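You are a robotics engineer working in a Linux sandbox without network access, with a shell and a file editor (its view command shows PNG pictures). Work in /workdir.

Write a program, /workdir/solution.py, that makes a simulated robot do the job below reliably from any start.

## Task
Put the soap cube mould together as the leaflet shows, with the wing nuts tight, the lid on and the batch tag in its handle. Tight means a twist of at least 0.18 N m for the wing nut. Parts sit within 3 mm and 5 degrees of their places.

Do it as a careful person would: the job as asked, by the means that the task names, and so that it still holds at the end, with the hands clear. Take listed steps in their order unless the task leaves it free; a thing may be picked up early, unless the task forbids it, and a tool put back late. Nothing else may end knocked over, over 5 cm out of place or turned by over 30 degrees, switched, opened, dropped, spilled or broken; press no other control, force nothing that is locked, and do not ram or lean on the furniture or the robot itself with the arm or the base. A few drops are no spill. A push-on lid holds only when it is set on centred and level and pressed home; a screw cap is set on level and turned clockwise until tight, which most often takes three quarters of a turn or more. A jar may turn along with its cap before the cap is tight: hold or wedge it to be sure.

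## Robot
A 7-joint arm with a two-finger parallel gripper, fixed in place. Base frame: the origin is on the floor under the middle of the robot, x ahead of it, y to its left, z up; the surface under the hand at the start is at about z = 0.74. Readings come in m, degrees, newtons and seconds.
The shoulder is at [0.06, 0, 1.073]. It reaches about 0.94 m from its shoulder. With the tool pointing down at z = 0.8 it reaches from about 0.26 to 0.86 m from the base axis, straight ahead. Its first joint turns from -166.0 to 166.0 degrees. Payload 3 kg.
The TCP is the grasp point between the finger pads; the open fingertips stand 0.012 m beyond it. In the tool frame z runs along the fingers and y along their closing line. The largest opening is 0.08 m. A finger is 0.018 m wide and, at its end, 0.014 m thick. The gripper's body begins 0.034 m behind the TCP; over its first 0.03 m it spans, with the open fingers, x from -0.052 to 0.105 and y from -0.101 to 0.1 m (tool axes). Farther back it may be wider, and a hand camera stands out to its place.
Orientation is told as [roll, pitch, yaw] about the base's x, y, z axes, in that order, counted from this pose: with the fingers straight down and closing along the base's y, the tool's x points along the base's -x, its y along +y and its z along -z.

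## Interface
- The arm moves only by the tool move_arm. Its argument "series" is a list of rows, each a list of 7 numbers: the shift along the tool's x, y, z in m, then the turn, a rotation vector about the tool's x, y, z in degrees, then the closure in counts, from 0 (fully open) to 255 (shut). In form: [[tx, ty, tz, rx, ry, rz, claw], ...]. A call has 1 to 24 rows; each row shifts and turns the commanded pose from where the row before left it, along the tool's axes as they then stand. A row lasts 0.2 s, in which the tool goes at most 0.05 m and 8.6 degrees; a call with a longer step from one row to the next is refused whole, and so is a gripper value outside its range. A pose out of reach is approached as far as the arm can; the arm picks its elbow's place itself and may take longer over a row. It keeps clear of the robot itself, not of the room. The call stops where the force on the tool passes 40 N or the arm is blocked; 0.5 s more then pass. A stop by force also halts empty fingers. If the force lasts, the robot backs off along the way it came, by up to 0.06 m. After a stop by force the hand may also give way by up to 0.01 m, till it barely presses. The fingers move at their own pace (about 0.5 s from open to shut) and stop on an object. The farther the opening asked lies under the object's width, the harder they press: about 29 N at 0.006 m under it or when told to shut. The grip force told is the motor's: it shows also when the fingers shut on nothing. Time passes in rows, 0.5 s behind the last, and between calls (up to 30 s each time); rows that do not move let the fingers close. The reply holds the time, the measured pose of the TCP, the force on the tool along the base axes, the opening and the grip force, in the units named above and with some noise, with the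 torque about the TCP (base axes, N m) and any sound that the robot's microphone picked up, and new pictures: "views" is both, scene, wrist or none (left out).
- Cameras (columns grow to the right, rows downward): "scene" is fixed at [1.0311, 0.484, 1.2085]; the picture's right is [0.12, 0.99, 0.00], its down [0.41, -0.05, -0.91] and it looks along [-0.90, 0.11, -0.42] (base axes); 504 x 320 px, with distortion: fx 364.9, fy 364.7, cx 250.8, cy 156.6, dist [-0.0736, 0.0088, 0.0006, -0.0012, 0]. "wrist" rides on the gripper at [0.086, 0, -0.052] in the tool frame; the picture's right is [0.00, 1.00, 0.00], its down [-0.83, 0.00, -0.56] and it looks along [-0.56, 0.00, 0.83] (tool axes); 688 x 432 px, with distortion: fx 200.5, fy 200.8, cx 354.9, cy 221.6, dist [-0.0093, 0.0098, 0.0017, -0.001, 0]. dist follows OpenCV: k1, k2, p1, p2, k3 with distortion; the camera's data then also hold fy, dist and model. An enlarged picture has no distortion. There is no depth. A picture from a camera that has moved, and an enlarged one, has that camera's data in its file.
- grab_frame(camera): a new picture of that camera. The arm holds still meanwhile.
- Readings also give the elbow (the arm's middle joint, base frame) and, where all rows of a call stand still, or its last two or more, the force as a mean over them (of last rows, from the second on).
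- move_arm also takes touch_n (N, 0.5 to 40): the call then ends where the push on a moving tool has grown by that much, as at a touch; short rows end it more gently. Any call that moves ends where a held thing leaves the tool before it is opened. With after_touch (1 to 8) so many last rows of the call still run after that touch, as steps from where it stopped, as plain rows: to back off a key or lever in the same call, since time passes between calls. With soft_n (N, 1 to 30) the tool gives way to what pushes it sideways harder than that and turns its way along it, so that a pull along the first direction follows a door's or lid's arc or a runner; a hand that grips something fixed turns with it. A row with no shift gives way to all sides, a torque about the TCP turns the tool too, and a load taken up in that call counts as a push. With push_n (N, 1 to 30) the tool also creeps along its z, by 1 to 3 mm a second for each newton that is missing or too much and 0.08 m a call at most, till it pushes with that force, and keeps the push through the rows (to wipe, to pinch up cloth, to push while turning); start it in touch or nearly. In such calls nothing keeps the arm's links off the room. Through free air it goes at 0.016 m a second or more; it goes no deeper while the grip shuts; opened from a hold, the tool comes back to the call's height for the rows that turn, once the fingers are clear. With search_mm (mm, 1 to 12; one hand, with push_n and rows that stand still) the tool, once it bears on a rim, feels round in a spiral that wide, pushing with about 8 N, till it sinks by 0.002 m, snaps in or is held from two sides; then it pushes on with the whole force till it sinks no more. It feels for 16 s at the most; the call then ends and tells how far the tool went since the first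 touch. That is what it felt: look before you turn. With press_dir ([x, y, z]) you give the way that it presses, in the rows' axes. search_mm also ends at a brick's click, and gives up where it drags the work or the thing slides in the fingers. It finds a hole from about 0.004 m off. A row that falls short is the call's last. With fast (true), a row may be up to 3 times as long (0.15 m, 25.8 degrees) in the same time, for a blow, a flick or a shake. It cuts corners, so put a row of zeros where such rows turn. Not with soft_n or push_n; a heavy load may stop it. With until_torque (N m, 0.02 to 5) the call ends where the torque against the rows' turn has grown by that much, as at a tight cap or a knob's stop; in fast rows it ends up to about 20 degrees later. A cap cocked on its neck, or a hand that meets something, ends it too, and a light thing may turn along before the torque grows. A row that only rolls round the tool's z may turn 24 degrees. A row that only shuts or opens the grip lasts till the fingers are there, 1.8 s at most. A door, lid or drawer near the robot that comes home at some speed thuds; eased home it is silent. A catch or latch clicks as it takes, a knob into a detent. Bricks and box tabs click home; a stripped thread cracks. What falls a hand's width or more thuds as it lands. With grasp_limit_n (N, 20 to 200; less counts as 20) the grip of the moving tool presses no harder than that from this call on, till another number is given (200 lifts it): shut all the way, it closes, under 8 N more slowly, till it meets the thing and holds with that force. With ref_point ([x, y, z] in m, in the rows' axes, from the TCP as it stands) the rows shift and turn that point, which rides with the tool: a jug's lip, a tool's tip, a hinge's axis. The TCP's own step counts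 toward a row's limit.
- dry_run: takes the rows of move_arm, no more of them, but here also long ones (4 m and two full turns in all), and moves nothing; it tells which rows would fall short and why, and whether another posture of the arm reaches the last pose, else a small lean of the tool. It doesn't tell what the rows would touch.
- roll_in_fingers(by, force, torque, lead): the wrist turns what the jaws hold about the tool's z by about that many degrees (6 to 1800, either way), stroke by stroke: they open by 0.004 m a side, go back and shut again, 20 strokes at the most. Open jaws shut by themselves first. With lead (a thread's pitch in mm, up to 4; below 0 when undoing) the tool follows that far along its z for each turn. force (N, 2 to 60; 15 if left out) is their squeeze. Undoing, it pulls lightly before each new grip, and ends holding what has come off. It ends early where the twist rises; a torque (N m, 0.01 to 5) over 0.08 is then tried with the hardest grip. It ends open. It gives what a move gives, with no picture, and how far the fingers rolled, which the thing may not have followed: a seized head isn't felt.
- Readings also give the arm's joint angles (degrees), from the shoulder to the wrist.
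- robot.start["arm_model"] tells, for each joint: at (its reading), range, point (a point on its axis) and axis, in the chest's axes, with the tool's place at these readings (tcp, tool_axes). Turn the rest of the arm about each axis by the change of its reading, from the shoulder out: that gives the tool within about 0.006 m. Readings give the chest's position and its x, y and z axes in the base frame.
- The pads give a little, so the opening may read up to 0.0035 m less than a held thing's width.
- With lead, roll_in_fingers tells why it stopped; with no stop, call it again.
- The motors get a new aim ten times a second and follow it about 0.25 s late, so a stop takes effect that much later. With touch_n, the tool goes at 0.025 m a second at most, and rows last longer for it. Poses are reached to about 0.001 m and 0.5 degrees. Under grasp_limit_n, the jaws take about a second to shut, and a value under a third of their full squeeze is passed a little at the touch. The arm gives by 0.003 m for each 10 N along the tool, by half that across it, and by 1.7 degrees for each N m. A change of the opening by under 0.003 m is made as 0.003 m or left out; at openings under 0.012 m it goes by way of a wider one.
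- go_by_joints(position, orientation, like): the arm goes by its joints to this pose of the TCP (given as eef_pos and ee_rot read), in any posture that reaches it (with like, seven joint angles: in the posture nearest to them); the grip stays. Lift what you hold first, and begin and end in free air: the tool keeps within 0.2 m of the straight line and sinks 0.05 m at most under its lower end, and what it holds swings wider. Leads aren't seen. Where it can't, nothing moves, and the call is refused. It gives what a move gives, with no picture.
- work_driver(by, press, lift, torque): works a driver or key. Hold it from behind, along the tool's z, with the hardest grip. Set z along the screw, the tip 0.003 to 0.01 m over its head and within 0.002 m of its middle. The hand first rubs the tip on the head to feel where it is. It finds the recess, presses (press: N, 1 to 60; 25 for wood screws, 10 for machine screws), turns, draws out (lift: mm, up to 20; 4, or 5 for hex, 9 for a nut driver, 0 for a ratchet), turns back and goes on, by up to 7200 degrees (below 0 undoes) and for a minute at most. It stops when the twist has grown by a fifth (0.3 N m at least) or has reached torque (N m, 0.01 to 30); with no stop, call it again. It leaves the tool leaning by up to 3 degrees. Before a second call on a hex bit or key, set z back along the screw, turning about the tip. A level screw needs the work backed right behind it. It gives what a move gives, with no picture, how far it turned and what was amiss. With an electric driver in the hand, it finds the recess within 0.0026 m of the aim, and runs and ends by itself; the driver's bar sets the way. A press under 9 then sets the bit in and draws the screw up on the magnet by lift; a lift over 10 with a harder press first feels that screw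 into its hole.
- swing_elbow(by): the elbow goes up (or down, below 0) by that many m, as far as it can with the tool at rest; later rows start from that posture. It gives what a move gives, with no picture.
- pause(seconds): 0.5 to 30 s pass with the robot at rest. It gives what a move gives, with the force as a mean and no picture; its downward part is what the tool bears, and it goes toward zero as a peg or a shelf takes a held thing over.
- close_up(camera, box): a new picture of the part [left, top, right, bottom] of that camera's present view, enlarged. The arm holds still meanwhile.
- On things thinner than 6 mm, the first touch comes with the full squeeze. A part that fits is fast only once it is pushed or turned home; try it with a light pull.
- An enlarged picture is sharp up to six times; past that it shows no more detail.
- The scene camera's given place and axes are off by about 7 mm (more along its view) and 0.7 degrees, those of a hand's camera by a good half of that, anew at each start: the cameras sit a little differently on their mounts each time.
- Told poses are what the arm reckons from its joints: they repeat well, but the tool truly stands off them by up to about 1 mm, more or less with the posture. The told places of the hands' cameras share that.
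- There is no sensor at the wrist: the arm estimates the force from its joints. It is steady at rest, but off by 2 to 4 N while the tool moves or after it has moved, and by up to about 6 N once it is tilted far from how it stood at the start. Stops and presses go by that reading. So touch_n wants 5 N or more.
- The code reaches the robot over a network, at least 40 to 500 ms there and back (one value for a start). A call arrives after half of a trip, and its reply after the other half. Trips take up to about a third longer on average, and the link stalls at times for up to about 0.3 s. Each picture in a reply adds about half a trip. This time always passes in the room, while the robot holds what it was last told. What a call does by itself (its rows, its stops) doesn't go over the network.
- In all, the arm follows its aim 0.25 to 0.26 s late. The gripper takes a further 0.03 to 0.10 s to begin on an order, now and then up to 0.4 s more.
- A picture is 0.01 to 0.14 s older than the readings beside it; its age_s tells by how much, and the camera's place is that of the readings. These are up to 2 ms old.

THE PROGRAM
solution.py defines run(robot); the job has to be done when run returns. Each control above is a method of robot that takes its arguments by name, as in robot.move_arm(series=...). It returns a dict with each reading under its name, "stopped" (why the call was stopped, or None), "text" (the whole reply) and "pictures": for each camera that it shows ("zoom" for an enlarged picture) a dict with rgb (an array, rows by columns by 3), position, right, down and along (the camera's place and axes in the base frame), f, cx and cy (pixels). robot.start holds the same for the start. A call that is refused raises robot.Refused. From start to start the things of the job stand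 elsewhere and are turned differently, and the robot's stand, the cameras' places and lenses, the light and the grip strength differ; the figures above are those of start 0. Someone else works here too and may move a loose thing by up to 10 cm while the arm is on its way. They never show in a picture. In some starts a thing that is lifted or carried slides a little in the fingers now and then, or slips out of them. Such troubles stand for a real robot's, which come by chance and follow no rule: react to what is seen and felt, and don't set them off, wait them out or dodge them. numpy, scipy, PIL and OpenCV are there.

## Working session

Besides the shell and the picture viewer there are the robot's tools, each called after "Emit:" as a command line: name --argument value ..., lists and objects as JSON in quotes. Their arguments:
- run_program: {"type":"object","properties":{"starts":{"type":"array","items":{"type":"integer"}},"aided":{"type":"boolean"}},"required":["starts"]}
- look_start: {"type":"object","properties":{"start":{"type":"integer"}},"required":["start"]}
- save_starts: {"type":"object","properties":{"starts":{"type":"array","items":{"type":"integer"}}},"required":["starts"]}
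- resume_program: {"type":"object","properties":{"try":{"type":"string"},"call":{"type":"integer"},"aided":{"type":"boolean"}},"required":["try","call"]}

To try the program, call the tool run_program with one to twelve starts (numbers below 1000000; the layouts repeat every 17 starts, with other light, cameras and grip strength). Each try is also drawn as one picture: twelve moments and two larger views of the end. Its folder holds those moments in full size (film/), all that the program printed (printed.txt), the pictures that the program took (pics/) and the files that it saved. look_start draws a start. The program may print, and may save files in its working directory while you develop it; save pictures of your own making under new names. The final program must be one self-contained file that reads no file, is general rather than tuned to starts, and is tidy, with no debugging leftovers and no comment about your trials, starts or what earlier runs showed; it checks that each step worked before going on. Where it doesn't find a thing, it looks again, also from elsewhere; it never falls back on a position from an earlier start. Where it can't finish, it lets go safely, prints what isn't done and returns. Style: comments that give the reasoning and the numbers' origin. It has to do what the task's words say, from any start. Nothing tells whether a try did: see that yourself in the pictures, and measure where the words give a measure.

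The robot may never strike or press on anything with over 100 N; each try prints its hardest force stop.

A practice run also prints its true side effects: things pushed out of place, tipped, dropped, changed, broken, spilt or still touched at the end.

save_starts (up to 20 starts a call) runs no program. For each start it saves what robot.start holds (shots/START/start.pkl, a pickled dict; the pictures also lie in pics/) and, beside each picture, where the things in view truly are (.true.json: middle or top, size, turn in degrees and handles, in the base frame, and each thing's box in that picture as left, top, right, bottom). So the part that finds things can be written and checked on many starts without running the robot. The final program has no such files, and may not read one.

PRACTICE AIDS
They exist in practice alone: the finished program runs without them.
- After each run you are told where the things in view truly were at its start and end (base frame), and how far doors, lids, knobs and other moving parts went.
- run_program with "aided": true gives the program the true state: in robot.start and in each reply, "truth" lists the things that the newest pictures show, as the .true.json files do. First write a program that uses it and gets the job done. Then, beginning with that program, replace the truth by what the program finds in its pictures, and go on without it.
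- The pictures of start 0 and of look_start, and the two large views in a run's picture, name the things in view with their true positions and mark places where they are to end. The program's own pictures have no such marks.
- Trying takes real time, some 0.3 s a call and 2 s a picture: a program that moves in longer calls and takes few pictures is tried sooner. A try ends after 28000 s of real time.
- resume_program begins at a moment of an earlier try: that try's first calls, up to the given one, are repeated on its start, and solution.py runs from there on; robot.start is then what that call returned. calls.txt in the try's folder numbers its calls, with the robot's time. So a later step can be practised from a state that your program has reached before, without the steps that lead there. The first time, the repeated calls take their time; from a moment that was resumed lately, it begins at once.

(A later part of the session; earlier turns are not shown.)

```bash
cd /workdir && cat src/d_arm.py src/f_plan.py
```

```text
# ---------------------------------------------------------------------------------------- the arm

class Trouble(Exception):
    """A step that didn't work."""


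def tool_pose(position, yaw):
    """The tool pointing straight down; its hand camera then looks along `yaw`."""
    return standing(position, yaw) @ DOWN


def tool_yaw(tool):
    return yaw_of(tool @ DOWN)


class Arm:
    """Motion in the base frame, and the cameras' pictures as views."""
    ROW_SHIFT, ROW_TURN = 0.045, 8.0  # a little under what a row may do
    WIDEST = 0.08
    FELL_SHORT = 'a row fell short'
    # From the arm's model: shoulder to wrist at full stretch, wrist to the last axis, and along that to the TCP.
    STRETCH, WRIST_OFFSET, HAND_LENGTH = 0.7194, 0.088, 0.207
    EASY_SPARE = 0.15  # the spare reach about midway between the robot's body and full stretch
    # A held wall hangs 50 mm under the TCP and a move by joints may sink 50 mm; the studs are 97 mm high.
    TRAVEL_HEIGHT = TABLE + 0.21
    # The mast on the robot's stand, and a way for the hand that keeps 25 mm off it: behind it, then over the shoulder.
    MAST = (-0.17, 0.175)
    ROUND_MAST = ((-0.28, 0.33, 1.1), (-0.28, 0.2, 1.12), (-0.28, 0.1, 1.2), (-0.23, 0.01, 1.25), (-0.12, 0.01, 1.25),
                  (0, 0.08, 1.25), (0.1, 0.3, 1.2))

    def __init__(self, robot):
        self.robot, self.claw, self.load = robot, 0, None
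        self.barred = []  # poses to which the arm found no way
        self.surroundings = []  # known once the base is
        self._read(robot.start)
        self.aim = self.tool  # the commanded pose, from which the rows count
        self.model = {name: np.array(entry) for name, entry in robot.start['arm_model'].items()
                      if name in ('at', 'range', 'point', 'axis', 'tcp', 'tool_axes')}
        self.chest = pose(robot.start['chest position'], np.array(robot.start['chest axes']).T)
        self.shoulder = apply(self.chest, self.model['point'][0])
        self.wrist_range = self.model['range'][6]
        self.lenses = robot.start['pictures']
        self.told_mount = inv(self.tool) @ told_camera(self.lenses['wrist'])
        # The hand camera in the tool's frame and the scene camera in the base frame; both are calibrated later.
        self.mount, self.room_camera = self.told_mount, told_camera(self.lenses['scene'])

    def _read(self, reply):
        self.tool = pose(reply['eef_pos'], Rotation.from_euler('xyz', reply['ee_rot'], degrees=True).as_matrix()) @ DOWN
        self.force, self.torque = np.array(reply['wrist_force']), np.array(reply['wrist_torque'])
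        self.opening, self.joints = reply['gripper_width'], np.array(reply['joint angles'])
        self.reply = reply
        stopped = reply['stopped'] or (self.FELL_SHORT if 'out of reach' in reply['text'] else None)
        if stopped:
            dbg('   stopped:', stopped[:70], self.force, self.torque, self.opening * 1e3)
            self.aim = self.tool
        return stopped

    def call(self, control, **arguments):
        try:
            return getattr(self.robot, control)(**arguments)
        except self.robot.Refused as refusal:
            raise Trouble(f'{control} was refused: {refusal}') from None

    # What the arm can reach

    def spare_reach(self, tool):
        """How far the arm is from its full stretch; below zero the pose is out of reach."""
        to_last_joint = tool[:3, 3] - self.HAND_LENGTH * tool[:3, 2] - self.shoulder
        along = to_last_joint @ tool[:3, 2]
        across = np.sqrt(to_last_joint @ to_last_joint - along ** 2)
        return self.STRETCH - np.hypot(along, across - self.WRIST_OFFSET)

    def bearing(self, point):
        return heading(point - self.shoulder)

    def wrist_angle(self, tool):
        """The last joint's angle with the elbow straight up, within the turn that centres on its range."""
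        middle = np.mean(self.wrist_range)
        return middle + wrap(self.bearing(tool[:3, 3]) - tool_yaw(tool) - middle)

    def wrist_room(self, tool):
        """Degrees that the last joint has left to its nearer stop."""
        angle = self.wrist_angle(tool)
        return min(angle - self.wrist_range[0], self.wrist_range[1] - angle)

    def tool_at(self, joints):
        model, chain = self.model, self.chest
        turns = Rotation.from_rotvec(unit(model['axis']) * (joints - model['at'])[:, None], degrees=True).as_matrix()
        for point, rotation in zip(model['point'], turns):
            chain = chain @ pose(point - rotation @ point, rotation)
        return chain @ pose(model['tcp'], model['tool_axes'].T)

    def posture(self, tool):
        """Joint angles with the elbow up that suit a pose; None if there are none.

        Under a tool that leans far the joints keep 15 degrees off their stops, and neither the elbow nor the
        forearm is turned over: between such postures the arm often has no way.
        """
        usual = np.array([self.bearing(tool[:3, 3]), 25, 0, 105, 0, 50, self.wrist_angle(tool)])
        if tilt_of(tool @ DOWN) < 28:
            return usual if self.wrist_room(tool) > 6 else None
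        low, high = (self.model['range'] + (15, -15)).T
        high[1] += 13  # at full stretch the upper arm comes down close to its stop
        low[[2, 4]], high[[2, 4]] = (-10, -75), (10, 75)
        if abs(tool[2, 1]) > 0.95:
            # Only at the table's edge does the tool lie on its side, with the forearm a quarter turned.
            usual, high[4] = np.array([usual[0] - 20, 67, 8, 87, 106, 74, -67]), 120

        def misfits(joints):
            return to_step(inv(tool) @ self.tool_at(joints)) / np.repeat((MM, 0.2), 3)

        result = least_squares(misfits, np.clip(usual, low + 1, high - 1), bounds=(low, high), max_nfev=30)
        return result.x if np.abs(result.fun).max() < 1 else None

    def has_room(self, tool):
        """Whether the open hand keeps off the surroundings, and the wrist too, whose offset is on the robot's side."""
        hand, wrist = draw_hand(round(self.WIDEST / MM)).points[::3], [(0, 0, -self.HAND_LENGTH)]
        return all(part.gaps(apply(tool, hand)).min() > 0 and part.gaps(apply(tool, wrist)).min() > 0.09 for part in self.surroundings)

    def reaches(self, tool):
        """The arm stops 0.6 mm short of full stretch, and a closer look can move a part by 2 mm."""
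        barred = any(np.linalg.norm((tool - other)[:2, 3]) < 0.06 and abs(wrap(tool_yaw(tool) - tool_yaw(other))) < 60
                     for other in self.barred)
        return not barred and self.spare_reach(tool) > 2.5 * MM and self.has_room(tool) and self.posture(tool) is not None

    def within_reach(self, tool):
        """The pose, drawn in towards the shoulder as far as that is needed."""
        inward = turn('z', self.bearing(tool[:3, 3]))[:3, 0] * -MM
        while self.spare_reach(tool) < 2 * MM:
            tool = shift(*inward) @ tool
        return tool

    def overhead(self, tool):
        """The pose at the height for travel, which is more if the hand's 0.2 m of width hang down."""
        return self.within_reach(raised(tool, max(0.0, self.TRAVEL_HEIGHT + 0.1 * abs(tool[2, 1]) - tool[2, 3])))

    # Motion

    def unhook(self):
        """The arm can begin with the mast in the hollow of its forearm, 90 mm from the wrist. No move by joints
        leads out of that. The way round is slow and ends at a touch, as the room may be close behind the stand."""
        hollow = apply(self.chest, self.model['point'][4] - 0.09 * self.model['axis'][4])
        if np.linalg.norm(hollow[:2] - self.MAST) < 0.085:
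            if self.move(*(tool_pose(point, 0) for point in self.ROUND_MAST), speed=0.1, touch_n=15):
                raise Trouble('the arm did not get round its mast')

    def fly(self, target, like):
        """A move through free air, by the joints.

        The mast on the robot's stand can be in the way of the usual posture; then any will do. Where none
        does, later plans keep off that pose.
        """
        orientation = Rotation.from_matrix((target @ DOWN)[:3, :3]).as_euler('xyz', degrees=True)
        for posture in ({'like': [float(angle) for angle in like]}, {}):
            with contextlib.suppress(Trouble):
                reply = self.call('go_by_joints', position=target[:3, 3].tolist(), orientation=orientation.tolist(), **posture)
                self.aim = target
                return self._read(reply)
        self.barred.append(target)
        raise Trouble('the arm found no way to a pose')

    def rows(self, steps, **options):
        """Runs steps that count in the tool's own frame. Returns why the arm stopped, if it did."""
        for first in range(0, len(steps), 24):
            batch = steps[first:first + 24]
            reply = self.call('move_arm', series=[[*map(float, step), self.claw] for step in batch], **options)
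            for step in batch:
                self.aim = self.aim @ from_step(step)
            stopped = self._read(reply)
            if stopped:
                return stopped
        return None

    def follow(self, path, rest=0, **options):
        """One row for each pose. Rows of rest at the end let the arm settle from 0.7 mm to 0.3 mm."""
        steps = [to_step(inv(a) @ b) for a, b in zip([self.aim, *path], path)]
        return self.rows(steps + [np.zeros(6)] * rest, **options)

    def move(self, *targets, speed=0.15, **options):
        """Straight moves from one target to the next."""
        path = [self.aim]
        for target in targets:
            start, whole = path[-1], to_step(inv(path[-1]) @ target)
            count = int(max(1, np.ceil(np.linalg.norm(whole[:3]) / min(self.ROW_SHIFT, 0.2 * speed)),
                            np.ceil(np.linalg.norm(whole[3:]) / self.ROW_TURN)))
            path += [start @ from_step(whole * (k + 1) / count) for k in range(count)]
        return self.follow(path[1:], **options)

    def roll(self, degrees, pace=23.5, rest=0, **options):
        """Turns about the tool's own axis, clockwise from above, by `pace` degrees a row at the most."""
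        count = int(np.ceil(abs(degrees) / pace))
        return self.rows([np.r_[np.zeros(5), degrees / count]] * count + [np.zeros(6)] * rest, **options)

    def rise(self):
        above = self.overhead(self.aim)
        return self.move(above) if above[2, 3] > self.aim[2, 3] + 0.005 else None

    def travel(self, target, then=None):
        """Up, across and down to a pose in free air, in a posture that suits the pose that is to follow."""
        like = self.posture(target if then is None else then)
        if like is None or not self.has_room(target):
            raise Trouble('the hand has no room for a pose')
        stopped = self.rise() or self.fly(self.overhead(target), like) or self.move(target, rest=1)
        if stopped == self.FELL_SHORT:
            self.barred.append(target)
        if stopped:
            raise Trouble(f'the arm was stopped on its way: {stopped}')

    def jaws(self, opening, **options):
        self.claw = int(np.clip(round(255 * (1 - opening / self.WIDEST)), 0, 255))
        self.rows([np.zeros(6)], **options)

    def grip(self, opening, gently=False):
        """Shuts the jaws, and keeps in mind where the load came from and how wide they were."""
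        self.jaws(0, grasp_limit_n=20 if gently else 200)
        self.load = self.aim, opening

    def release(self):
        _, opening = self.load
        self.load = None
        self.jaws(opening)

    def holds(self, width, slack=0.0):
        """The pads give, so the opening may read 3.5 mm under the width."""
        return max(width - 3.5 * MM - slack, 0.5 * MM) < self.opening < width + 2 * MM + slack

    # Pictures

    def _picture(self, name, camera, points):
        """A picture, enlarged as far as it still shows these points (six times at the most)."""
        whole = View(self.lenses[name], camera)
        pixels = np.clip(whole.project(points), 0, whole.extent)
        low, high = pixels.min(axis=0), pixels.max(axis=0)
        half = whole.extent / 2 * np.clip(np.max((high - low + 12) / whole.extent), 1 / 6, 1)
        middle = np.clip((low + high) / 2, half, whole.extent - half)
        return self.call('close_up', camera=name, box=np.r_[middle - half, middle + half].tolist())['pictures']['zoom']

    def look(self, points):
        picture = self._picture('wrist', self.tool @ self.mount, points)
        tool = told_camera(picture) @ inv(self.told_mount)
        return View(picture, tool @ self.mount, tool, self.opening)

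    def look_from_room(self, points):
        return View(self._picture('scene', self.room_camera, points), self.room_camera, self.tool, self.opening)

    def viewpoint(self, point, yaw, away, lean=0.0, slant=20.0):
        """The tool's pose from which the hand camera sees a point `slant` degrees ahead of straight down.

        Where the hand has no room, it is up to 0.2 m nearer to the robot; the camera's view is wide enough for that.
        """
        tool = turn('z', yaw) @ turn('y', lean) @ DOWN
        sight = (turn('z', yaw) @ turn('y', -slant))[:3, :3] @ (0, 0, -away)
        tool = self.within_reach(shift(*(point - sight - tool[:3, :3] @ self.mount[:3, 3])) @ tool)
        outward = turn('z', self.bearing(tool[:3, 3]))[:3, 0]
        return next(filter(self.has_room, (shift(*-back * outward) @ tool for back in np.linspace(0, 0.2, 21))), tool)


# ------------------------------------------------------------------------------- seats and grasps

BOTH_WAYS = (np.eye(4), turn('z', 180))


class Seat:
    """Where a part belongs on the base (mm, degrees), the kind of part that guides it there, and the
    height at which it meets that guide. A part without grooves may go in either way round."""

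    def __init__(self, shape, position, yaw, guide, entry, either_way=False):
        self.shape, self.guide, self.entry = shape, guide, (entry - position[2]) * MM
        self.place = standing(np.array(position) * MM, yaw)
        # The studs have a ledge 12 mm under their tips. At `past` a part has passed all that can catch it.
        self.ledge = self.entry - 0.012 if shape in (LONG_WALL, BAR) else np.inf
        self.past = self.entry - (0.017 if guide is BASE else 0.008)
        self.ways = BOTH_WAYS if either_way else BOTH_WAYS[:1]
        self.ends = np.outer((-0.5, 0.5), (shape.size[0], 0, 0))

    def height_of(self, place):
        """How far the higher end of a part at this place in the base's frame is over the seat."""
        return apply(inv(self.place) @ place, self.ends)[:, 2].max()


LID_LEVEL = LINER + DIVIDER_HEIGHT  # its ribs rest on the dividers
# The leaflet's steps. Of a pair the far one goes first. The short walls aim 0.3 mm inward, at the lead-in.
WALLS_AND_DIVIDERS = [
    *(Seat(LONG_WALL, (0, side * STUD_Y, 0), 90 - 90 * side, BASE, STUD_TOP) for side in (1, -1)),
    *(Seat(SHORT_WALL, (side * (END_GROOVE_X - 0.3), 0, 0), -90 * side, LONG_WALL, WALL_HEIGHT) for side in (1, -1)),
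    *(Seat(LONG_DIVIDER, (0, y, LINER), 0, SHORT_WALL, WALL_HEIGHT, True) for y in CROSS_Y[::-1]),
    *(Seat(SHORT_DIVIDER, (x, 0, LINER), 90, LONG_WALL, WALL_HEIGHT, True) for x in CROSS_X)]
BARS = [Seat(BAR, (side * STUD_X, 0, WALL_HEIGHT), 90, BASE, STUD_TOP, True) for side in (1, -1)]
NUTS = [Seat(NUT, (i * STUD_X, j * STUD_Y, WALL_HEIGHT + BAR_HEIGHT), 0, BASE, STUD_TOP)
        for i, j in ((1, 1), (-1, -1), (-1, 1), (1, -1))]
LID_AND_TAG = [Seat(LID, (0, 0, LID_LEVEL), 0, BASE, WALL_HEIGHT + BAR_HEIGHT, True),
               Seat(TAG, (0, 0, LID_LEVEL + LID_HEIGHT - SLOT_DEPTH), 0, LID, LID_LEVEL + LID_HEIGHT, True)]

# How a part is held (mm): the width between the pads, the TCP's height over the part's foot, how far off the middle
# the grasp may be, how much higher, and by how many degrees rolled over.
Hold = collections.namedtuple('Hold', 'width height along highers rolls', defaults=((0, 4), range(-18, 19, 2)))
# The pads lie 14 to 18 mm deep. A bar is thinner, so the fingers go past its foot where there is room.
HOLDS = {LONG_WALL: Hold(20, 45, 30), SHORT_WALL: Hold(11.7, 46, 45), LONG_DIVIDER: Hold(3, 42, 80),
         SHORT_DIVIDER: Hold(3, 42, 40), LID: Hold(19, 30, 30), TAG: Hold(2.2, 48, 20),
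         BAR: Hold(35.8, 6.8, 60, (0, 3.5, 7, 8.2, 9.5, 11), (0,))}
RACK_LEAN = 12  # the slots are 5.7 mm wide and 12 mm deep


class Grasp:
    """The tool on a part: `along` it from its middle, the camera at one end or the other, pitched about
    the closing line. For more reach it may come rolled over; the part then lines up with the pads.
    For more room under the hand it may grip `higher` than is usual."""

    def __init__(self, hold, along, end, pitch, roll, higher):
        self.along, self.end, self.pitch, self.roll = along * MM, end, pitch, roll
        self.width, self.height = hold.width * MM, (hold.height + higher) * MM
        self.opening = self.width + 11 * MM
        self.awkwardness = (along / 40) ** 2 + (pitch / 9) ** 2 + (roll / 3) ** 2 + higher
        self.flat = hold.width > hold.height

    @property
    def tool(self):
        """The tool in the frame of the part that it holds."""
        return shift(self.along, 0, self.height) @ turn('y', self.pitch) @ turn('z', self.end) @ DOWN

    def at(self, part):
        """The tool's pose for taking the part."""
        if self.flat:
            # Rolled over, the hand goes deeper, till its upper finger is down at the part too.
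            return part.place @ turn('x', self.roll) @ shift(z=-self.width / 2 * np.sin(np.radians(abs(self.roll)))) @ self.tool
        # A plate in its rack leans with the tool, about the middle of the slot.
        lean = np.clip(self.roll, -RACK_LEAN, RACK_LEAN) if part.shape in RACKS and not part.fallen else 0
        leaning = part.place @ shift(z=4 * MM) @ turn('x', lean) @ shift(z=self.height - 4 * MM)
        return leaning @ turn('x', self.roll - lean) @ shift(z=-self.height) @ self.tool


@functools.lru_cache
def grasps_for(hold):
    grid = itertools.product(np.linspace(-1, 1, 11) * hold.along, (0, 180), range(-28, 29, 4), hold.rolls, hold.highers)
    return [Grasp(hold, *choice) for choice in grid]


def hand_clear(tool, opening, parts, margin=1.5 * MM):
    """Whether the hand keeps off these parts; the wrist too, if the hand leans enough to bring that down."""
    hand = Part(draw_hand(round(opening / MM)), tool)
    near = (part for part in parts if distance(part.place, tool) < 0.16 + part.shape.radii[2])
    return (all(hand.gap_to([part]) > margin for part in near)
            and (not 28 < tilt_of(tool @ DOWN) < 70 or Part(WRIST, tool).gap_to(parts) > 0))


def grasps_on(arm, part, hold, around):
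    """The grasps on a part that the arm reaches with the hand clear of the parts around, the plainest first."""
    # With the camera at one end the last joint may be near its stop, which leaves it no room to go on.
    cramped = {end: max(0, 30 - arm.wrist_room(part.place @ turn('z', end) @ DOWN)) for end in (0, 180)}
    for grasp in sorted(grasps_for(hold), key=lambda grasp: grasp.awkwardness + cramped[grasp.end] / 5):
        tool = grasp.at(part)
        if arm.spare_reach(tool) > 0 and all(hand_clear(tool, *jaws) for jaws in ((grasp.opening, around), (grasp.width, around, MM))) and arm.reaches(tool):
            yield grasp


def plan(arm, part, hold, target, ways, entry, around):
    """The plainest grasp that also serves at the target, with the way round that the part goes there; or None."""
    # Of two ways round, the one with the smaller swing keeps the part's ends off the surroundings.
    ways = sorted(ways, key=lambda way: abs(wrap(yaw_of(target @ way) - yaw_of(part.place))))
    for grasp, way in ((grasp, way) for grasp in grasps_on(arm, part, hold, around) for way in ways):
        tool = target @ way @ grasp.tool
        if arm.reaches(tool) and arm.reaches(raised(tool, entry + 5 * MM)) and hand_clear(tool, grasp.opening, around, MM):
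            return grasp, way
    return None


# All the quarter turns of a box, except those that only swap its sides.
QUARTER_TURNS = [pose(rotation=matrix) for matrix in Rotation.create_group('O').as_matrix().round() if matrix[:, 1].sum() > 0]


def boxes_of(part):
    """The part as a plain box that stands on one of its lower faces and fits between the jaws, the most level first.

    Yields the quarter turn from the part's axes to the box's, the box, and how to hold it.
    """
    middle = part.place @ part.shape.middle
    for quarter in sorted(QUARTER_TURNS, key=lambda quarter: -(middle @ quarter)[2, 2]):
        length, width, height = np.abs(part.shape.size / MM @ quarter[:3, :3])
        if (middle @ quarter)[2, 2] < 0.5:
            return
        if part.shape is LID and np.array_equal(quarter, np.eye(4)):
            yield quarter, part, HOLDS[LID]
        elif width < 60:
            box = Part(draw_plain(part.shape.name, (length, width, height)), middle @ quarter @ shift(z=-height / 2 * MM), fallen=True)
            # The fingers are planned to end 2.3 mm over its foot, and feel their way on. Any higher over a plate's
            # edge, one may ride up on it and wedge. Rolled by 16 degrees, the other edge is at the pad's upper end.
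            highers = (0,) if height < 5 else (0, 1.5, 3)
            yield quarter, box, Hold(width, max(height - 3, 14.6), max(length / 2 - 12, 0), highers, range(-16, 17, 2))


def levelled(box, grounds, obstacles):
    """The box laid level on the lowest of these grounds to which it can sink; None if it would have to climb."""
    middle = box.middle()
    lying = (Part(box.shape, standing((*middle[:2], level), yaw_of(box.place)), fallen=True)
             for level in sorted(grounds, reverse=True) if level < middle[2] + 0.005)
    return [None, *itertools.takewhile(lambda box: box.gap_to(obstacles) > -0.7 * MM, lying)][-1]


def is_borne(box, obstacles):
    """Whether a level box has something under it at least 3 mm to each side of its middle."""
    foot = np.array(list(itertools.product(np.linspace(-0.5, 0.5, 45), np.linspace(-0.5, 0.5, 23), [0]))) * box.shape.size
    borne = foot[np.min([other.gaps(apply(raised(box.place, -1.5 * MM), foot)) for other in obstacles], axis=0) < 0]
    return all(np.any(borne @ turn('z', way)[:3, 0] > 3 * MM) for way in range(0, 360, 15))
```

```bash
cd /workdir && cat src/g_bench.py
```

```text
# ------------------------------------------------------------------------------ keeping track of things

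KIT = {LONG_WALL: 2, LID: 1, BAR: 2, TAG: 1, SHORT_DIVIDER: 4, SHORT_WALL: 2, LONG_DIVIDER: 2, NUT: 4}
DROPPED_IN = [shape for shape in KIT if shape is not NUT]
# The kit is laid out along the base, mostly in front of it. The search takes in the table's whole length.
FIELD_MIDDLE, FIELD = shift(y=-0.05), (0.66, 0.32)


def levels_of(shape):
    """Where a part may stand, over the mat. A bar lies on its rests or on the other bar; anything may be off the mat."""
    return (REST_HEIGHT, REST_HEIGHT + BAR_HEIGHT * MM, 0, -MAT_THICKNESS) if shape is BAR else (0, -MAT_THICKNESS)


class Bench:
    """What is known of the things on the table, and the looks that keep that up to date."""

    def __init__(self, arm):
        self.arm, self.base, self.mat = arm, None, None
        self.white = np.full(3, 160.0)  # a usual white, until the liner has been seen
        self.loose = []  # parts on the table, in the robot's frame
        self.built = []  # parts in the mould, in the base's frame
        self.fixtures = []  # the table, the mat, and the racks and rests on it
        self.snags = []  # where the fingers have met something
        self.moved_to = {}  # where the hand has left a fallen part of each kind
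        self.table, self.ground, self.rounds = None, None, 0

    def mould(self, base=None):
        base = self.base if base is None else base
        return [Part(BASE, base), *(Part(part.shape, base @ part.place) for part in self.built)]

    def outline(self):
        return apply(self.base, BASE.corners())

    def around(self, part=None):
        return [other for other in self.loose if other is not part] + self.mould()

    def obstacles(self):
        return self.fixtures + self.snags + self.around()

    def note_snag(self, tool, opening):
        """Keeps later plans from putting a finger where one has met something."""
        self.snags.append(Part(SNAG, tool @ shift(y=opening / 2 + 0.007)))

    def look_down(self, point, yaw, away=0.36):
        """A wide view from straight above a point, or none if the arm can't get there."""
        arm = self.arm
        try:
            arm.travel(arm.viewpoint(point, yaw, away, lean=20, slant=0))
        except Trouble:
            return []
        corners = [(i * 0.7 * away, j * 1.1 * away, 0) for i in (-1, 1) for j in (-1, 1)]
        return [arm.look(apply(standing(point, yaw), corners))]

    def find_base(self):
        """The scene camera says roughly where the base is; failing that, the hand camera looks where that one aims."""
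        arm = self.arm
        level = TABLE + MAT_THICKNESS + BASE_HEIGHT * MM
        in_reach, scene = shift(*arm.shoulder[:2], level), View(arm.lenses['scene'], arm.room_camera)
        aim = arm.bearing(scene.ground(scene.centre, level))
        overviews = (view for bearing in (aim - 10, aim - 35, aim)
                     for view in self.look_down(apply(in_reach @ turn('z', bearing), (0.6, 0, 0)), bearing, 0.42))
        for overview in itertools.chain([scene], overviews):
            # That camera aims at the base or a little to its left; farther left are the shelves.
            guesses = (guess for guess in LevelMap([overview], in_reach, (0.9, 0.9)).guesses(BASE, self.white, 0.2)
                       if -70 < wrap(arm.bearing(guess[:3, 3]) - aim) < 20)
            for guess in itertools.islice(guesses, 2):
                views = self.look_down(guess[:3, 3], arm.bearing(guess[:3, 3])) or [overview]
                for place in itertools.islice(LevelMap(views, guess, (0.25, 0.25)).guesses(BASE, self.white, 0.2), 1):
                    fit = fit_part(Part(BASE, place), views, (0.01, 0.01, 0.01, 1, 1, 2), (0.008, 0.008, 0.012, 0, 0, 2))
                    dbg('base', guess[:3, 3] * 1e3, yaw_of(guess), fit.place[:3, 3] * 1e3, yaw_of(fit.place), fit.support)
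                    if fit.support > 0.6:
                        # Both ways round are alike; its y is taken to point away from the robot.
                        across = arm.bearing(place[:3, 3]) - 90
                        self.base = standing(fit.place[:3, 3], across + wrap(yaw_of(fit.place) - across, 180))
                        return
        raise Trouble('the base was not found')

    def calibrate(self):
        """Six views of the base, turned and leaning against each other, show how the hand camera sits."""
        arm, views = self.arm, []
        for yaw, lean, slant in ((0, 0, 20), (0, 20, 0), (90, -20, 42), (90, 0, 20), (180, 20, 0), (180, 0, 20)):
            with contextlib.suppress(Trouble):
                arm.travel(arm.viewpoint(self.base[:3, 3], yaw_of(self.base) + yaw, 0.26, lean, slant))
                views.append(arm.look(self.outline()))
        base, arm.mount = calibrate(views, self.base, arm.mount)
        self.base = upright(base)
        self.mat = raised(self.base, -BASE_HEIGHT * MM)
        arm.surroundings = [Part(SURROUNDINGS, self.mat)]
        liner = apply(self.base, np.outer(np.linspace(-0.08, 0.08, 21), (1, 0, 0)))
        self.white = np.median([view.sample(view.project(liner)[None]) for view in views], axis=(0, 1, 2))
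        fit = sight_base(arm.look_from_room(apply(self.base, 1.4 * BASE.corners())), self.base)
        dbg('room camera', mmdeg(to_step(inv(self.base) @ fit.place)), fit.support, self.white)
        if fit.support > 0.4:
            arm.room_camera = self.base @ inv(fit.place) @ arm.room_camera

    def find_mould(self):
        """Finds the mould again, which someone may have pushed. It is known by its long walls, if it has any."""
        views = next(filter(None, (self.look_down(self.base[:3, 3], yaw_of(self.base) + yaw, 0.4) for yaw in (90, 45, 135))), [])
        marks = [part for part in self.built if part.shape is LONG_WALL] or [Part(BASE, np.eye(4))]
        chart = LevelMap(views, raised(self.base, TOP_FACES[marks[0].shape][0] * MM), (0.32, 0.28))
        guesses = [place @ way @ inv(mark.place) for place in itertools.islice(chart.guesses(marks[0].shape, self.white), 3)
                   for way in BOTH_WAYS for mark in marks]
        fits = [Fit(views, [Freedom(self.mould(base), (0.005, 0.005, 0.001, 0.15, 0.15, 2), (0.008, 0.008, 0, 0, 0, 2))])
                for base in [self.base, *guesses] if abs(wrap(yaw_of(base) - yaw_of(self.base))) < 90]
        best = max(fits, key=lambda fit: fit.support)
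        dbg('  mould again', mmdeg(to_step(inv(self.base) @ best.place)), [round(fit.support, 2) for fit in fits])
        if best.support < 0.4:
            raise Trouble('the mould was not found again')
        self.base = standing((*best.place[:2, 3], self.base[2, 3]), yaw_of(best.place))

    def look_round(self):
        """A row of views along the table. Every other round is taken from between and beyond the last one's places."""
        self.rounds += 1
        xs, y = ((-0.36, -0.18, 0, 0.18, 0.36), -0.07) if self.rounds % 2 else ((-0.42, -0.27, -0.09, 0.09, 0.27, 0.45), -0.11)
        return [view for x in xs for view in self.look_down(apply(self.mat, (x, y, 0)), yaw_of(self.mat) + 90)]

    def missing(self, shape):
        return KIT[shape] - sum(part.shape is shape for part in self.built + self.loose)

    def inset(self, point):
        """How far a point lies within the table's edges and before the leaflet, which stands 70 mm behind the base."""
        x, y, _ = apply(inv(self.mat), point)
        return min(0.62 - abs(x), 0.16 - y, apply(inv(self.table.place), point)[1])

    def on_table(self, point):
        return self.inset(point) > 0

    def find_standing(self, shape, views):
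        for level in levels_of(shape):
            yield from find_parts(shape, views, raised(self.mat @ FIELD_MIDDLE, level), FIELD, self.white, self.around())

    def first_survey(self):
        """Finds the parts as they were laid out, and with them their racks and rests."""
        views = self.look_round()
        mat, self.table = find_mat_and_table(views, self.mat @ FIELD_MIDDLE, FIELD, self.white)
        self.fixtures = [mat, self.table]
        for shape in DROPPED_IN:
            for part in itertools.islice(self.find_standing(shape, views), KIT[shape]):
                self.loose.append(part)
                foot = raised(part.place, self.mat[2, 3] - part.place[2, 3])
                if shape in RACKS:
                    self.fixtures.append(Part(RACKS[shape], foot))
                elif shape is BAR:
                    self.fixtures += [Part(BAR_REST, foot @ shift(x)) for x in (-0.04, 0.04)]
        dbg('survey', len(views), 'views, missing', [shape.name for shape in KIT if self.missing(shape)])
        if any(map(self.missing, DROPPED_IN)):
            self.survey()

    def survey(self, with_nuts=False):
        """Checks the known parts and searches for the others. Nuts are only looked for once they are wanted."""
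        views = []
        for _ in range(2):
            views += self.look_round()
            self.follow_mat(views)
            self.loose = [part for part in self.loose if part.shape is not NUT and (
                part.fallen or fit_standing(part, nearest_views(views, part.place, 2), self.around(part)).support > 0.5)]
            for shape in filter(self.missing, DROPPED_IN):
                self.search(shape, views)
            if with_nuts:
                self.search_nuts(views)
            dbg('survey', len(views), 'views, missing', [shape.name for shape in KIT if self.missing(shape)])
            if not any(map(self.missing, KIT if with_nuts else DROPPED_IN)):
                return

    def search(self, shape, views):
        """Looks closely wherever a missing part may be: where one seems to stand, where the hand left it, where
        there is most of its colour, and at the mould, on whose walls a wall's colour doesn't show."""
        stands = [part.middle() for part in itertools.islice(self.find_standing(shape, views), self.missing(shape))]
        coloured = (apply(place, shape.middle[:3, 3]) for place in Silhouettes(shape, views, self.white, self.around()).places())
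        seen, doubtful = [], []
        for spot in [*stands, *self.moved_to.pop(shape, []), *itertools.islice(coloured, 12), self.base[:3, 3]]:
            if self.missing(shape) and self.on_table(spot) and all(np.linalg.norm((spot - other)[:2]) > 0.06 for other in seen):
                seen.append(spot)
                part, support = self.measure(shape, spot)
                # A true fit finds 0.7 of the edges or more, unless other things cover much; a false one finds up to 0.6.
                if support > 0.68:
                    self.loose.append(part)
                elif support > 0.55:
                    doubtful.append((support, part))
        if doubtful and self.missing(shape):
            self.loose.append(max(doubtful, key=lambda entry: entry[0])[1])

    def measure(self, shape, spot):
        """The part near a spot, however it lies, and the support that views from three sides give it."""
        arm, views = self.arm, []
        arm.jaws(arm.WIDEST)
        for side, lean, slant in ((-60, 0, 28), (0, 15, 5), (60, 0, 28)):
            with contextlib.suppress(Trouble):
                arm.travel(arm.viewpoint(spot, arm.bearing(spot) + side, 0.3, lean, slant))
                views.append(arm.look(spot + 0.15 * np.r_[np.eye(3)[:2], -np.eye(3)[:2]]))
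        if len(views) < 2:
            return None, 0
        self.follow_mat(views)
        # Seen edge on, a plate that stands shows little colour. The leaflet shows much of every part's.
        stands = (part.place for part in self.find_standing(shape, views) if np.linalg.norm(part.middle() - spot) < 0.1)
        lies = (box for box in Silhouettes(shape, views, self.white, self.around()).places() if self.on_table(Part(shape, box).middle()))
        boxes = [*itertools.islice(stands, 1), *itertools.islice(lies, 4)]
        if not boxes:
            return None, 0
        fit = fit_fallen(shape, boxes, views, self.white, self.around())
        place = self.tell_top(fit.place) if shape is LONG_WALL and fit.place[2, 1] > 0.7 and fit.support > 0.6 else fit.place
        sunk = min(0, Part(shape, place).gap_to(self.fixtures[:2]))
        part, support = Part(shape, raised(place, -sunk), fallen=True), fit.support
        # Where it stands on its foot, or a plate in its rack, a fit that knows this is the finer one.
        level = self.mat[2, 3] + min(levels_of(shape), key=lambda level: abs(self.mat[2, 3] + level - part.place[2, 3]))
        racked = any(rack.shape is RACKS.get(shape) and distance(rack.place, part.place) < 0.012 for rack in self.fixtures)
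        if tilt_of(part.place) < 5 and abs(level - part.place[2, 3]) < 0.004 and (racked or shape not in RACKS):
            fit = fit_standing(Part(shape, standing((*part.place[:2, 3], level), yaw_of(part.place))), views, self.around())
            if fit.support > support - 0.07:
                part, support = Part(shape, upright(fit.place)), max(fit.support, support)
        dbg('  measured', shape.name, 'near', spot * 1e3, 'at', part.middle() * 1e3, 'tilt', tilt_of(part.place), 'yaw', yaw_of(part.place), 'fallen', part.fallen, support)
        return (None, 0) if part.is_among(self.around()) else (part, support)

    def tell_top(self, place):
        """A long wall that lies on its grooves shows only from the side which edge has their wider mouths."""
        arm, wall = self.arm, Part(LONG_WALL, place)
        outward = arm.bearing(wall.middle())
        arm.travel(arm.viewpoint(wall.middle(), outward + wrap(yaw_of(place) + 90 - outward, 180), 0.27, slant=45))
        seen = fit_fallen(LONG_WALL, [place], [arm.look(apply(place, LONG_WALL.corners() * (0.6, 1, 1)))], self.white, self.around()).place
        dbg('  top', seen[:3, 2] @ place[:3, 2], seen[2, 1])
        return place if seen[:3, 2] @ place[:3, 2] > 0 else place @ LONG_WALL.middle @ turn('y', 180) @ inv(LONG_WALL.middle)

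    def follow_mat(self, views):
        """The mat can slide with all that is on it, which its racks show."""
        racks = [part for part in self.fixtures if part.shape in RACKS.values()]
        if racks:
            slide = Freedom(racks, (0.004, 0.004, 0, 0, 0, 0.7), (0.01, 0.01, 0, 0, 0, 1.5))
            if Fit(views, [slide], self.around()).support > 0.4:
                dbg('  mat', mmdeg(slide.step))
                self.mat = slide.motion @ self.mat
                for part in self.fixtures + self.loose:
                    part.place = part.place if part is self.table else slide.motion @ part.place

    def grounds(self):
        """The heights of all that a part may lie on: table, mat, rests, racks, base, dividers, walls and bars."""
        on_base = BASE_HEIGHT + np.array([LINER, LINER + DIVIDER_HEIGHT, WALL_HEIGHT, WALL_HEIGHT + BAR_HEIGHT])
        return self.mat[2, 3] + np.r_[-MAT_THICKNESS, 0, REST_HEIGHT, RACK_HEIGHT, on_base * MM]

    def search_nuts(self, views):
        self.ground = Ground(views, self.mat @ FIELD_MIDDLE, FIELD, self.white, self.around())
        spots = list(filter(self.on_table, self.ground.spots))[:7]
        dbg('spots', *[apply(inv(self.base), spot)[:2].round(3) * 1e3 for spot in spots])
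        spots = (spot for spot in spots if not any(part.stands_over(spot, 0.008) for part in self.loose))
        for nut in itertools.islice(filter(None, map(self.measure_nut, spots)), self.missing(NUT)):
            self.loose.append(nut)

    def measure_nut(self, spot, levels=None):
        """The nut at this spot, from two views 40 degrees apart; None if there is none."""
        arm, views = self.arm, []
        for side in (-45, 45):
            arm.travel(arm.viewpoint(spot, arm.bearing(spot) + side, 0.28, slant=28))
            views.append(arm.look(spot + 0.035 * np.r_[np.eye(3), -np.eye(3)]))
        if levels is None:
            levels = self.mat[2, 3] - np.array([1, 0.5, 0]) * MAT_THICKNESS
        fit = fit_nut(views, spot, levels, self.around())
        dbg('  nut', fit.place[:3, 3] * 1e3, 'tilt', tilt_of(fit.place), 'xtilt', np.degrees(np.arcsin(fit.place[2, 0])), 'yaw', yaw_of(fit.place), 'low', apply(fit.place, NUT_HULL)[:, 2].min() * 1e3, fit.support)
        return Part(NUT, fit.place) if fit.support > 0.6 else None

    def look_at_mould(self, part):
        """Both cameras on the mould and one more part; each sees well across the other's line of sight."""
        points = np.concatenate([self.outline(), part.corners()])
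        return [self.arm.look(points), self.arm.look_from_room(points)]

    def fit_mould(self, views, freedom, least):
        """Fits the mould and one more part together, so that the cameras' errors cancel between them."""
        mould = self.mould()
        freedoms = [Freedom(mould, (0.003, 0.003, 0.001, 0.15, 0.15, 1), (0.004, 0.004, 0, 0, 0, 1))]
        freedoms += [Freedom(mould + freedom.parts, (0.001, 0.001, 0.001, 0.15, 0.15, 0.15), view=view) for view in views[1:]]
        # Built parts have some 0.6 mm of play.
        freedoms += [Freedom([part], (0.3 * MM, 0.3 * MM, 0, 0, 0, 0.12)) for part in mould[1:]]
        fit = Fit(views, [*freedoms, freedom])
        dbg('  mould', mmdeg(freedoms[0].step), fit.support_of(mould), '| part', mmdeg(freedom.step), fit.support_of(freedom.parts), fit.found(freedom.parts)[1])
        if fit.support_of(mould) < least:
            raise Trouble('the mould is not where it was')
        return fit

    def see(self, views, guesses, least=0.35):
        """The base and one more part as the hand camera sees them, and that part's support.

        The first guess at the part is the usual one. Another is only believed where it explains clearly more edges,
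        and no smaller a share of its own: from the side, a divider that is too high lines up with the one behind it.
        What is found of the mould is kept, except for its height and level, which are calibrated.
        """
        best, merit, support = None, 0, 0
        for count, guess in enumerate(guesses):
            if count > 1 and support > 0.65:
                break
            fit = self.fit_mould(views, guess, least)
            if best is None or fit.merit_of(guess.parts) > 1.1 * merit + 1.3 and fit.support_of(guess.parts) > support - 0.02:
                best, merit, support = fit, fit.merit_of(guess.parts), fit.support_of(guess.parts)
        base = best.place
        for part, seen in zip(self.built, best.parts[1:]):
            part.place = inv(base) @ best.place_of(seen)
        self.base = standing((*base[:2, 3], self.base[2, 3]), yaw_of(base))
        return base, best.place_of(best.parts[-1]), support

    def bring(self, shape, in_hand, place):
        """Brings a held part to this place in the base's frame, wherever the mould is by now, and sees both."""
        arm = self.arm
        arm.travel(arm.within_reach(self.base @ place @ inv(in_hand)))
        # In its place the mould shows 0.8 of its edges or more, until the lid is on; shifted along itself, up to 0.7.
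        with contextlib.suppress(Trouble):
            return self.see_in_hand(shape, in_hand, least=0.4 if shape in (LID, TAG) else 0.75)
        self.find_mould()
        arm.travel(arm.within_reach(self.base @ place @ inv(in_hand)))
        return self.see_in_hand(shape, in_hand)

    def see_in_hand(self, shape, in_hand, least=0.35):
        """The base as the hand camera sees it, and the held part's pose in the tool's frame; it may have slid."""
        views = self.look_at_mould(Part(shape, self.arm.tool @ in_hand))
        tool = views[0].tool
        gripped = Freedom([Part(shape, tool @ in_hand)], (0.7 * MM, 0.7 * MM, 0.7 * MM, 0.5, 0.4, 0.5), pivot=tool)
        slid = [Freedom([Part(shape, tool @ turn('y', swivel) @ in_hand)], (0.006, 0.7 * MM, 0.006, 0.5, 5, 0.5),
                        (0.01, 0, 0.01, 0, 8, 0), tool) for swivel in (0, 14, -14, 28, -28)]
        base, place, support = self.see(views, [gripped, *slid], least)
        if support < 0.45:
            raise Trouble(f'the {shape.name} is not seen in the hand')
        return base, inv(tool) @ place

    def see_in_seat(self, seat):
        """The part in a seat, in the base's frame; None if the seat is empty. It may be home, or hang in its guides."""
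        target = self.base @ self.target(seat)
        seated = Freedom([Part(seat.shape, target)], (MM, MM, MM, 0.7, 0.7, 0.5))
        swivel = np.degrees(0.012 / seat.shape.size[0])
        hanging = [Freedom([Part(seat.shape, raised(target, height))], (MM, MM, 0.006, 0.7, swivel, 0.5), (0, 0, 0.006, 0, swivel, 0))
                   for height in np.arange(0.004, seat.entry, 0.012)]
        base, place, support = self.see(self.look_at_mould(seated.parts[0]), [seated, *hanging])
        dbg('  in seat', mmdeg(to_step(inv(base @ seat.place) @ place)), support)
        # The edges of other parts give an empty seat a support of up to 0.45, and of up to 0.6 over it.
        home = seat.height_of(inv(base) @ place) < 0.003
        return Part(seat.shape, inv(base) @ place) if support > (0.55 if home else 0.66) else None

    def target(self, seat):
        """The seat on the base, with each of its ends carried along by the guide that is nearest to it."""
        guides = [part for part in self.built if part.shape is seat.guide]
        if not guides:
            return seat.place
        ends = apply(seat.place, seat.ends)
        for end in ends:
            guide = min(guides, key=lambda part: np.linalg.norm(part.seat[:3, 3] - end))
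            end[:] = apply(guide.place @ inv(guide.seat), end)
        return standing((*ends.mean(axis=0)[:2], seat.place[2, 3]), heading(ends[1] - ends[0]))
```

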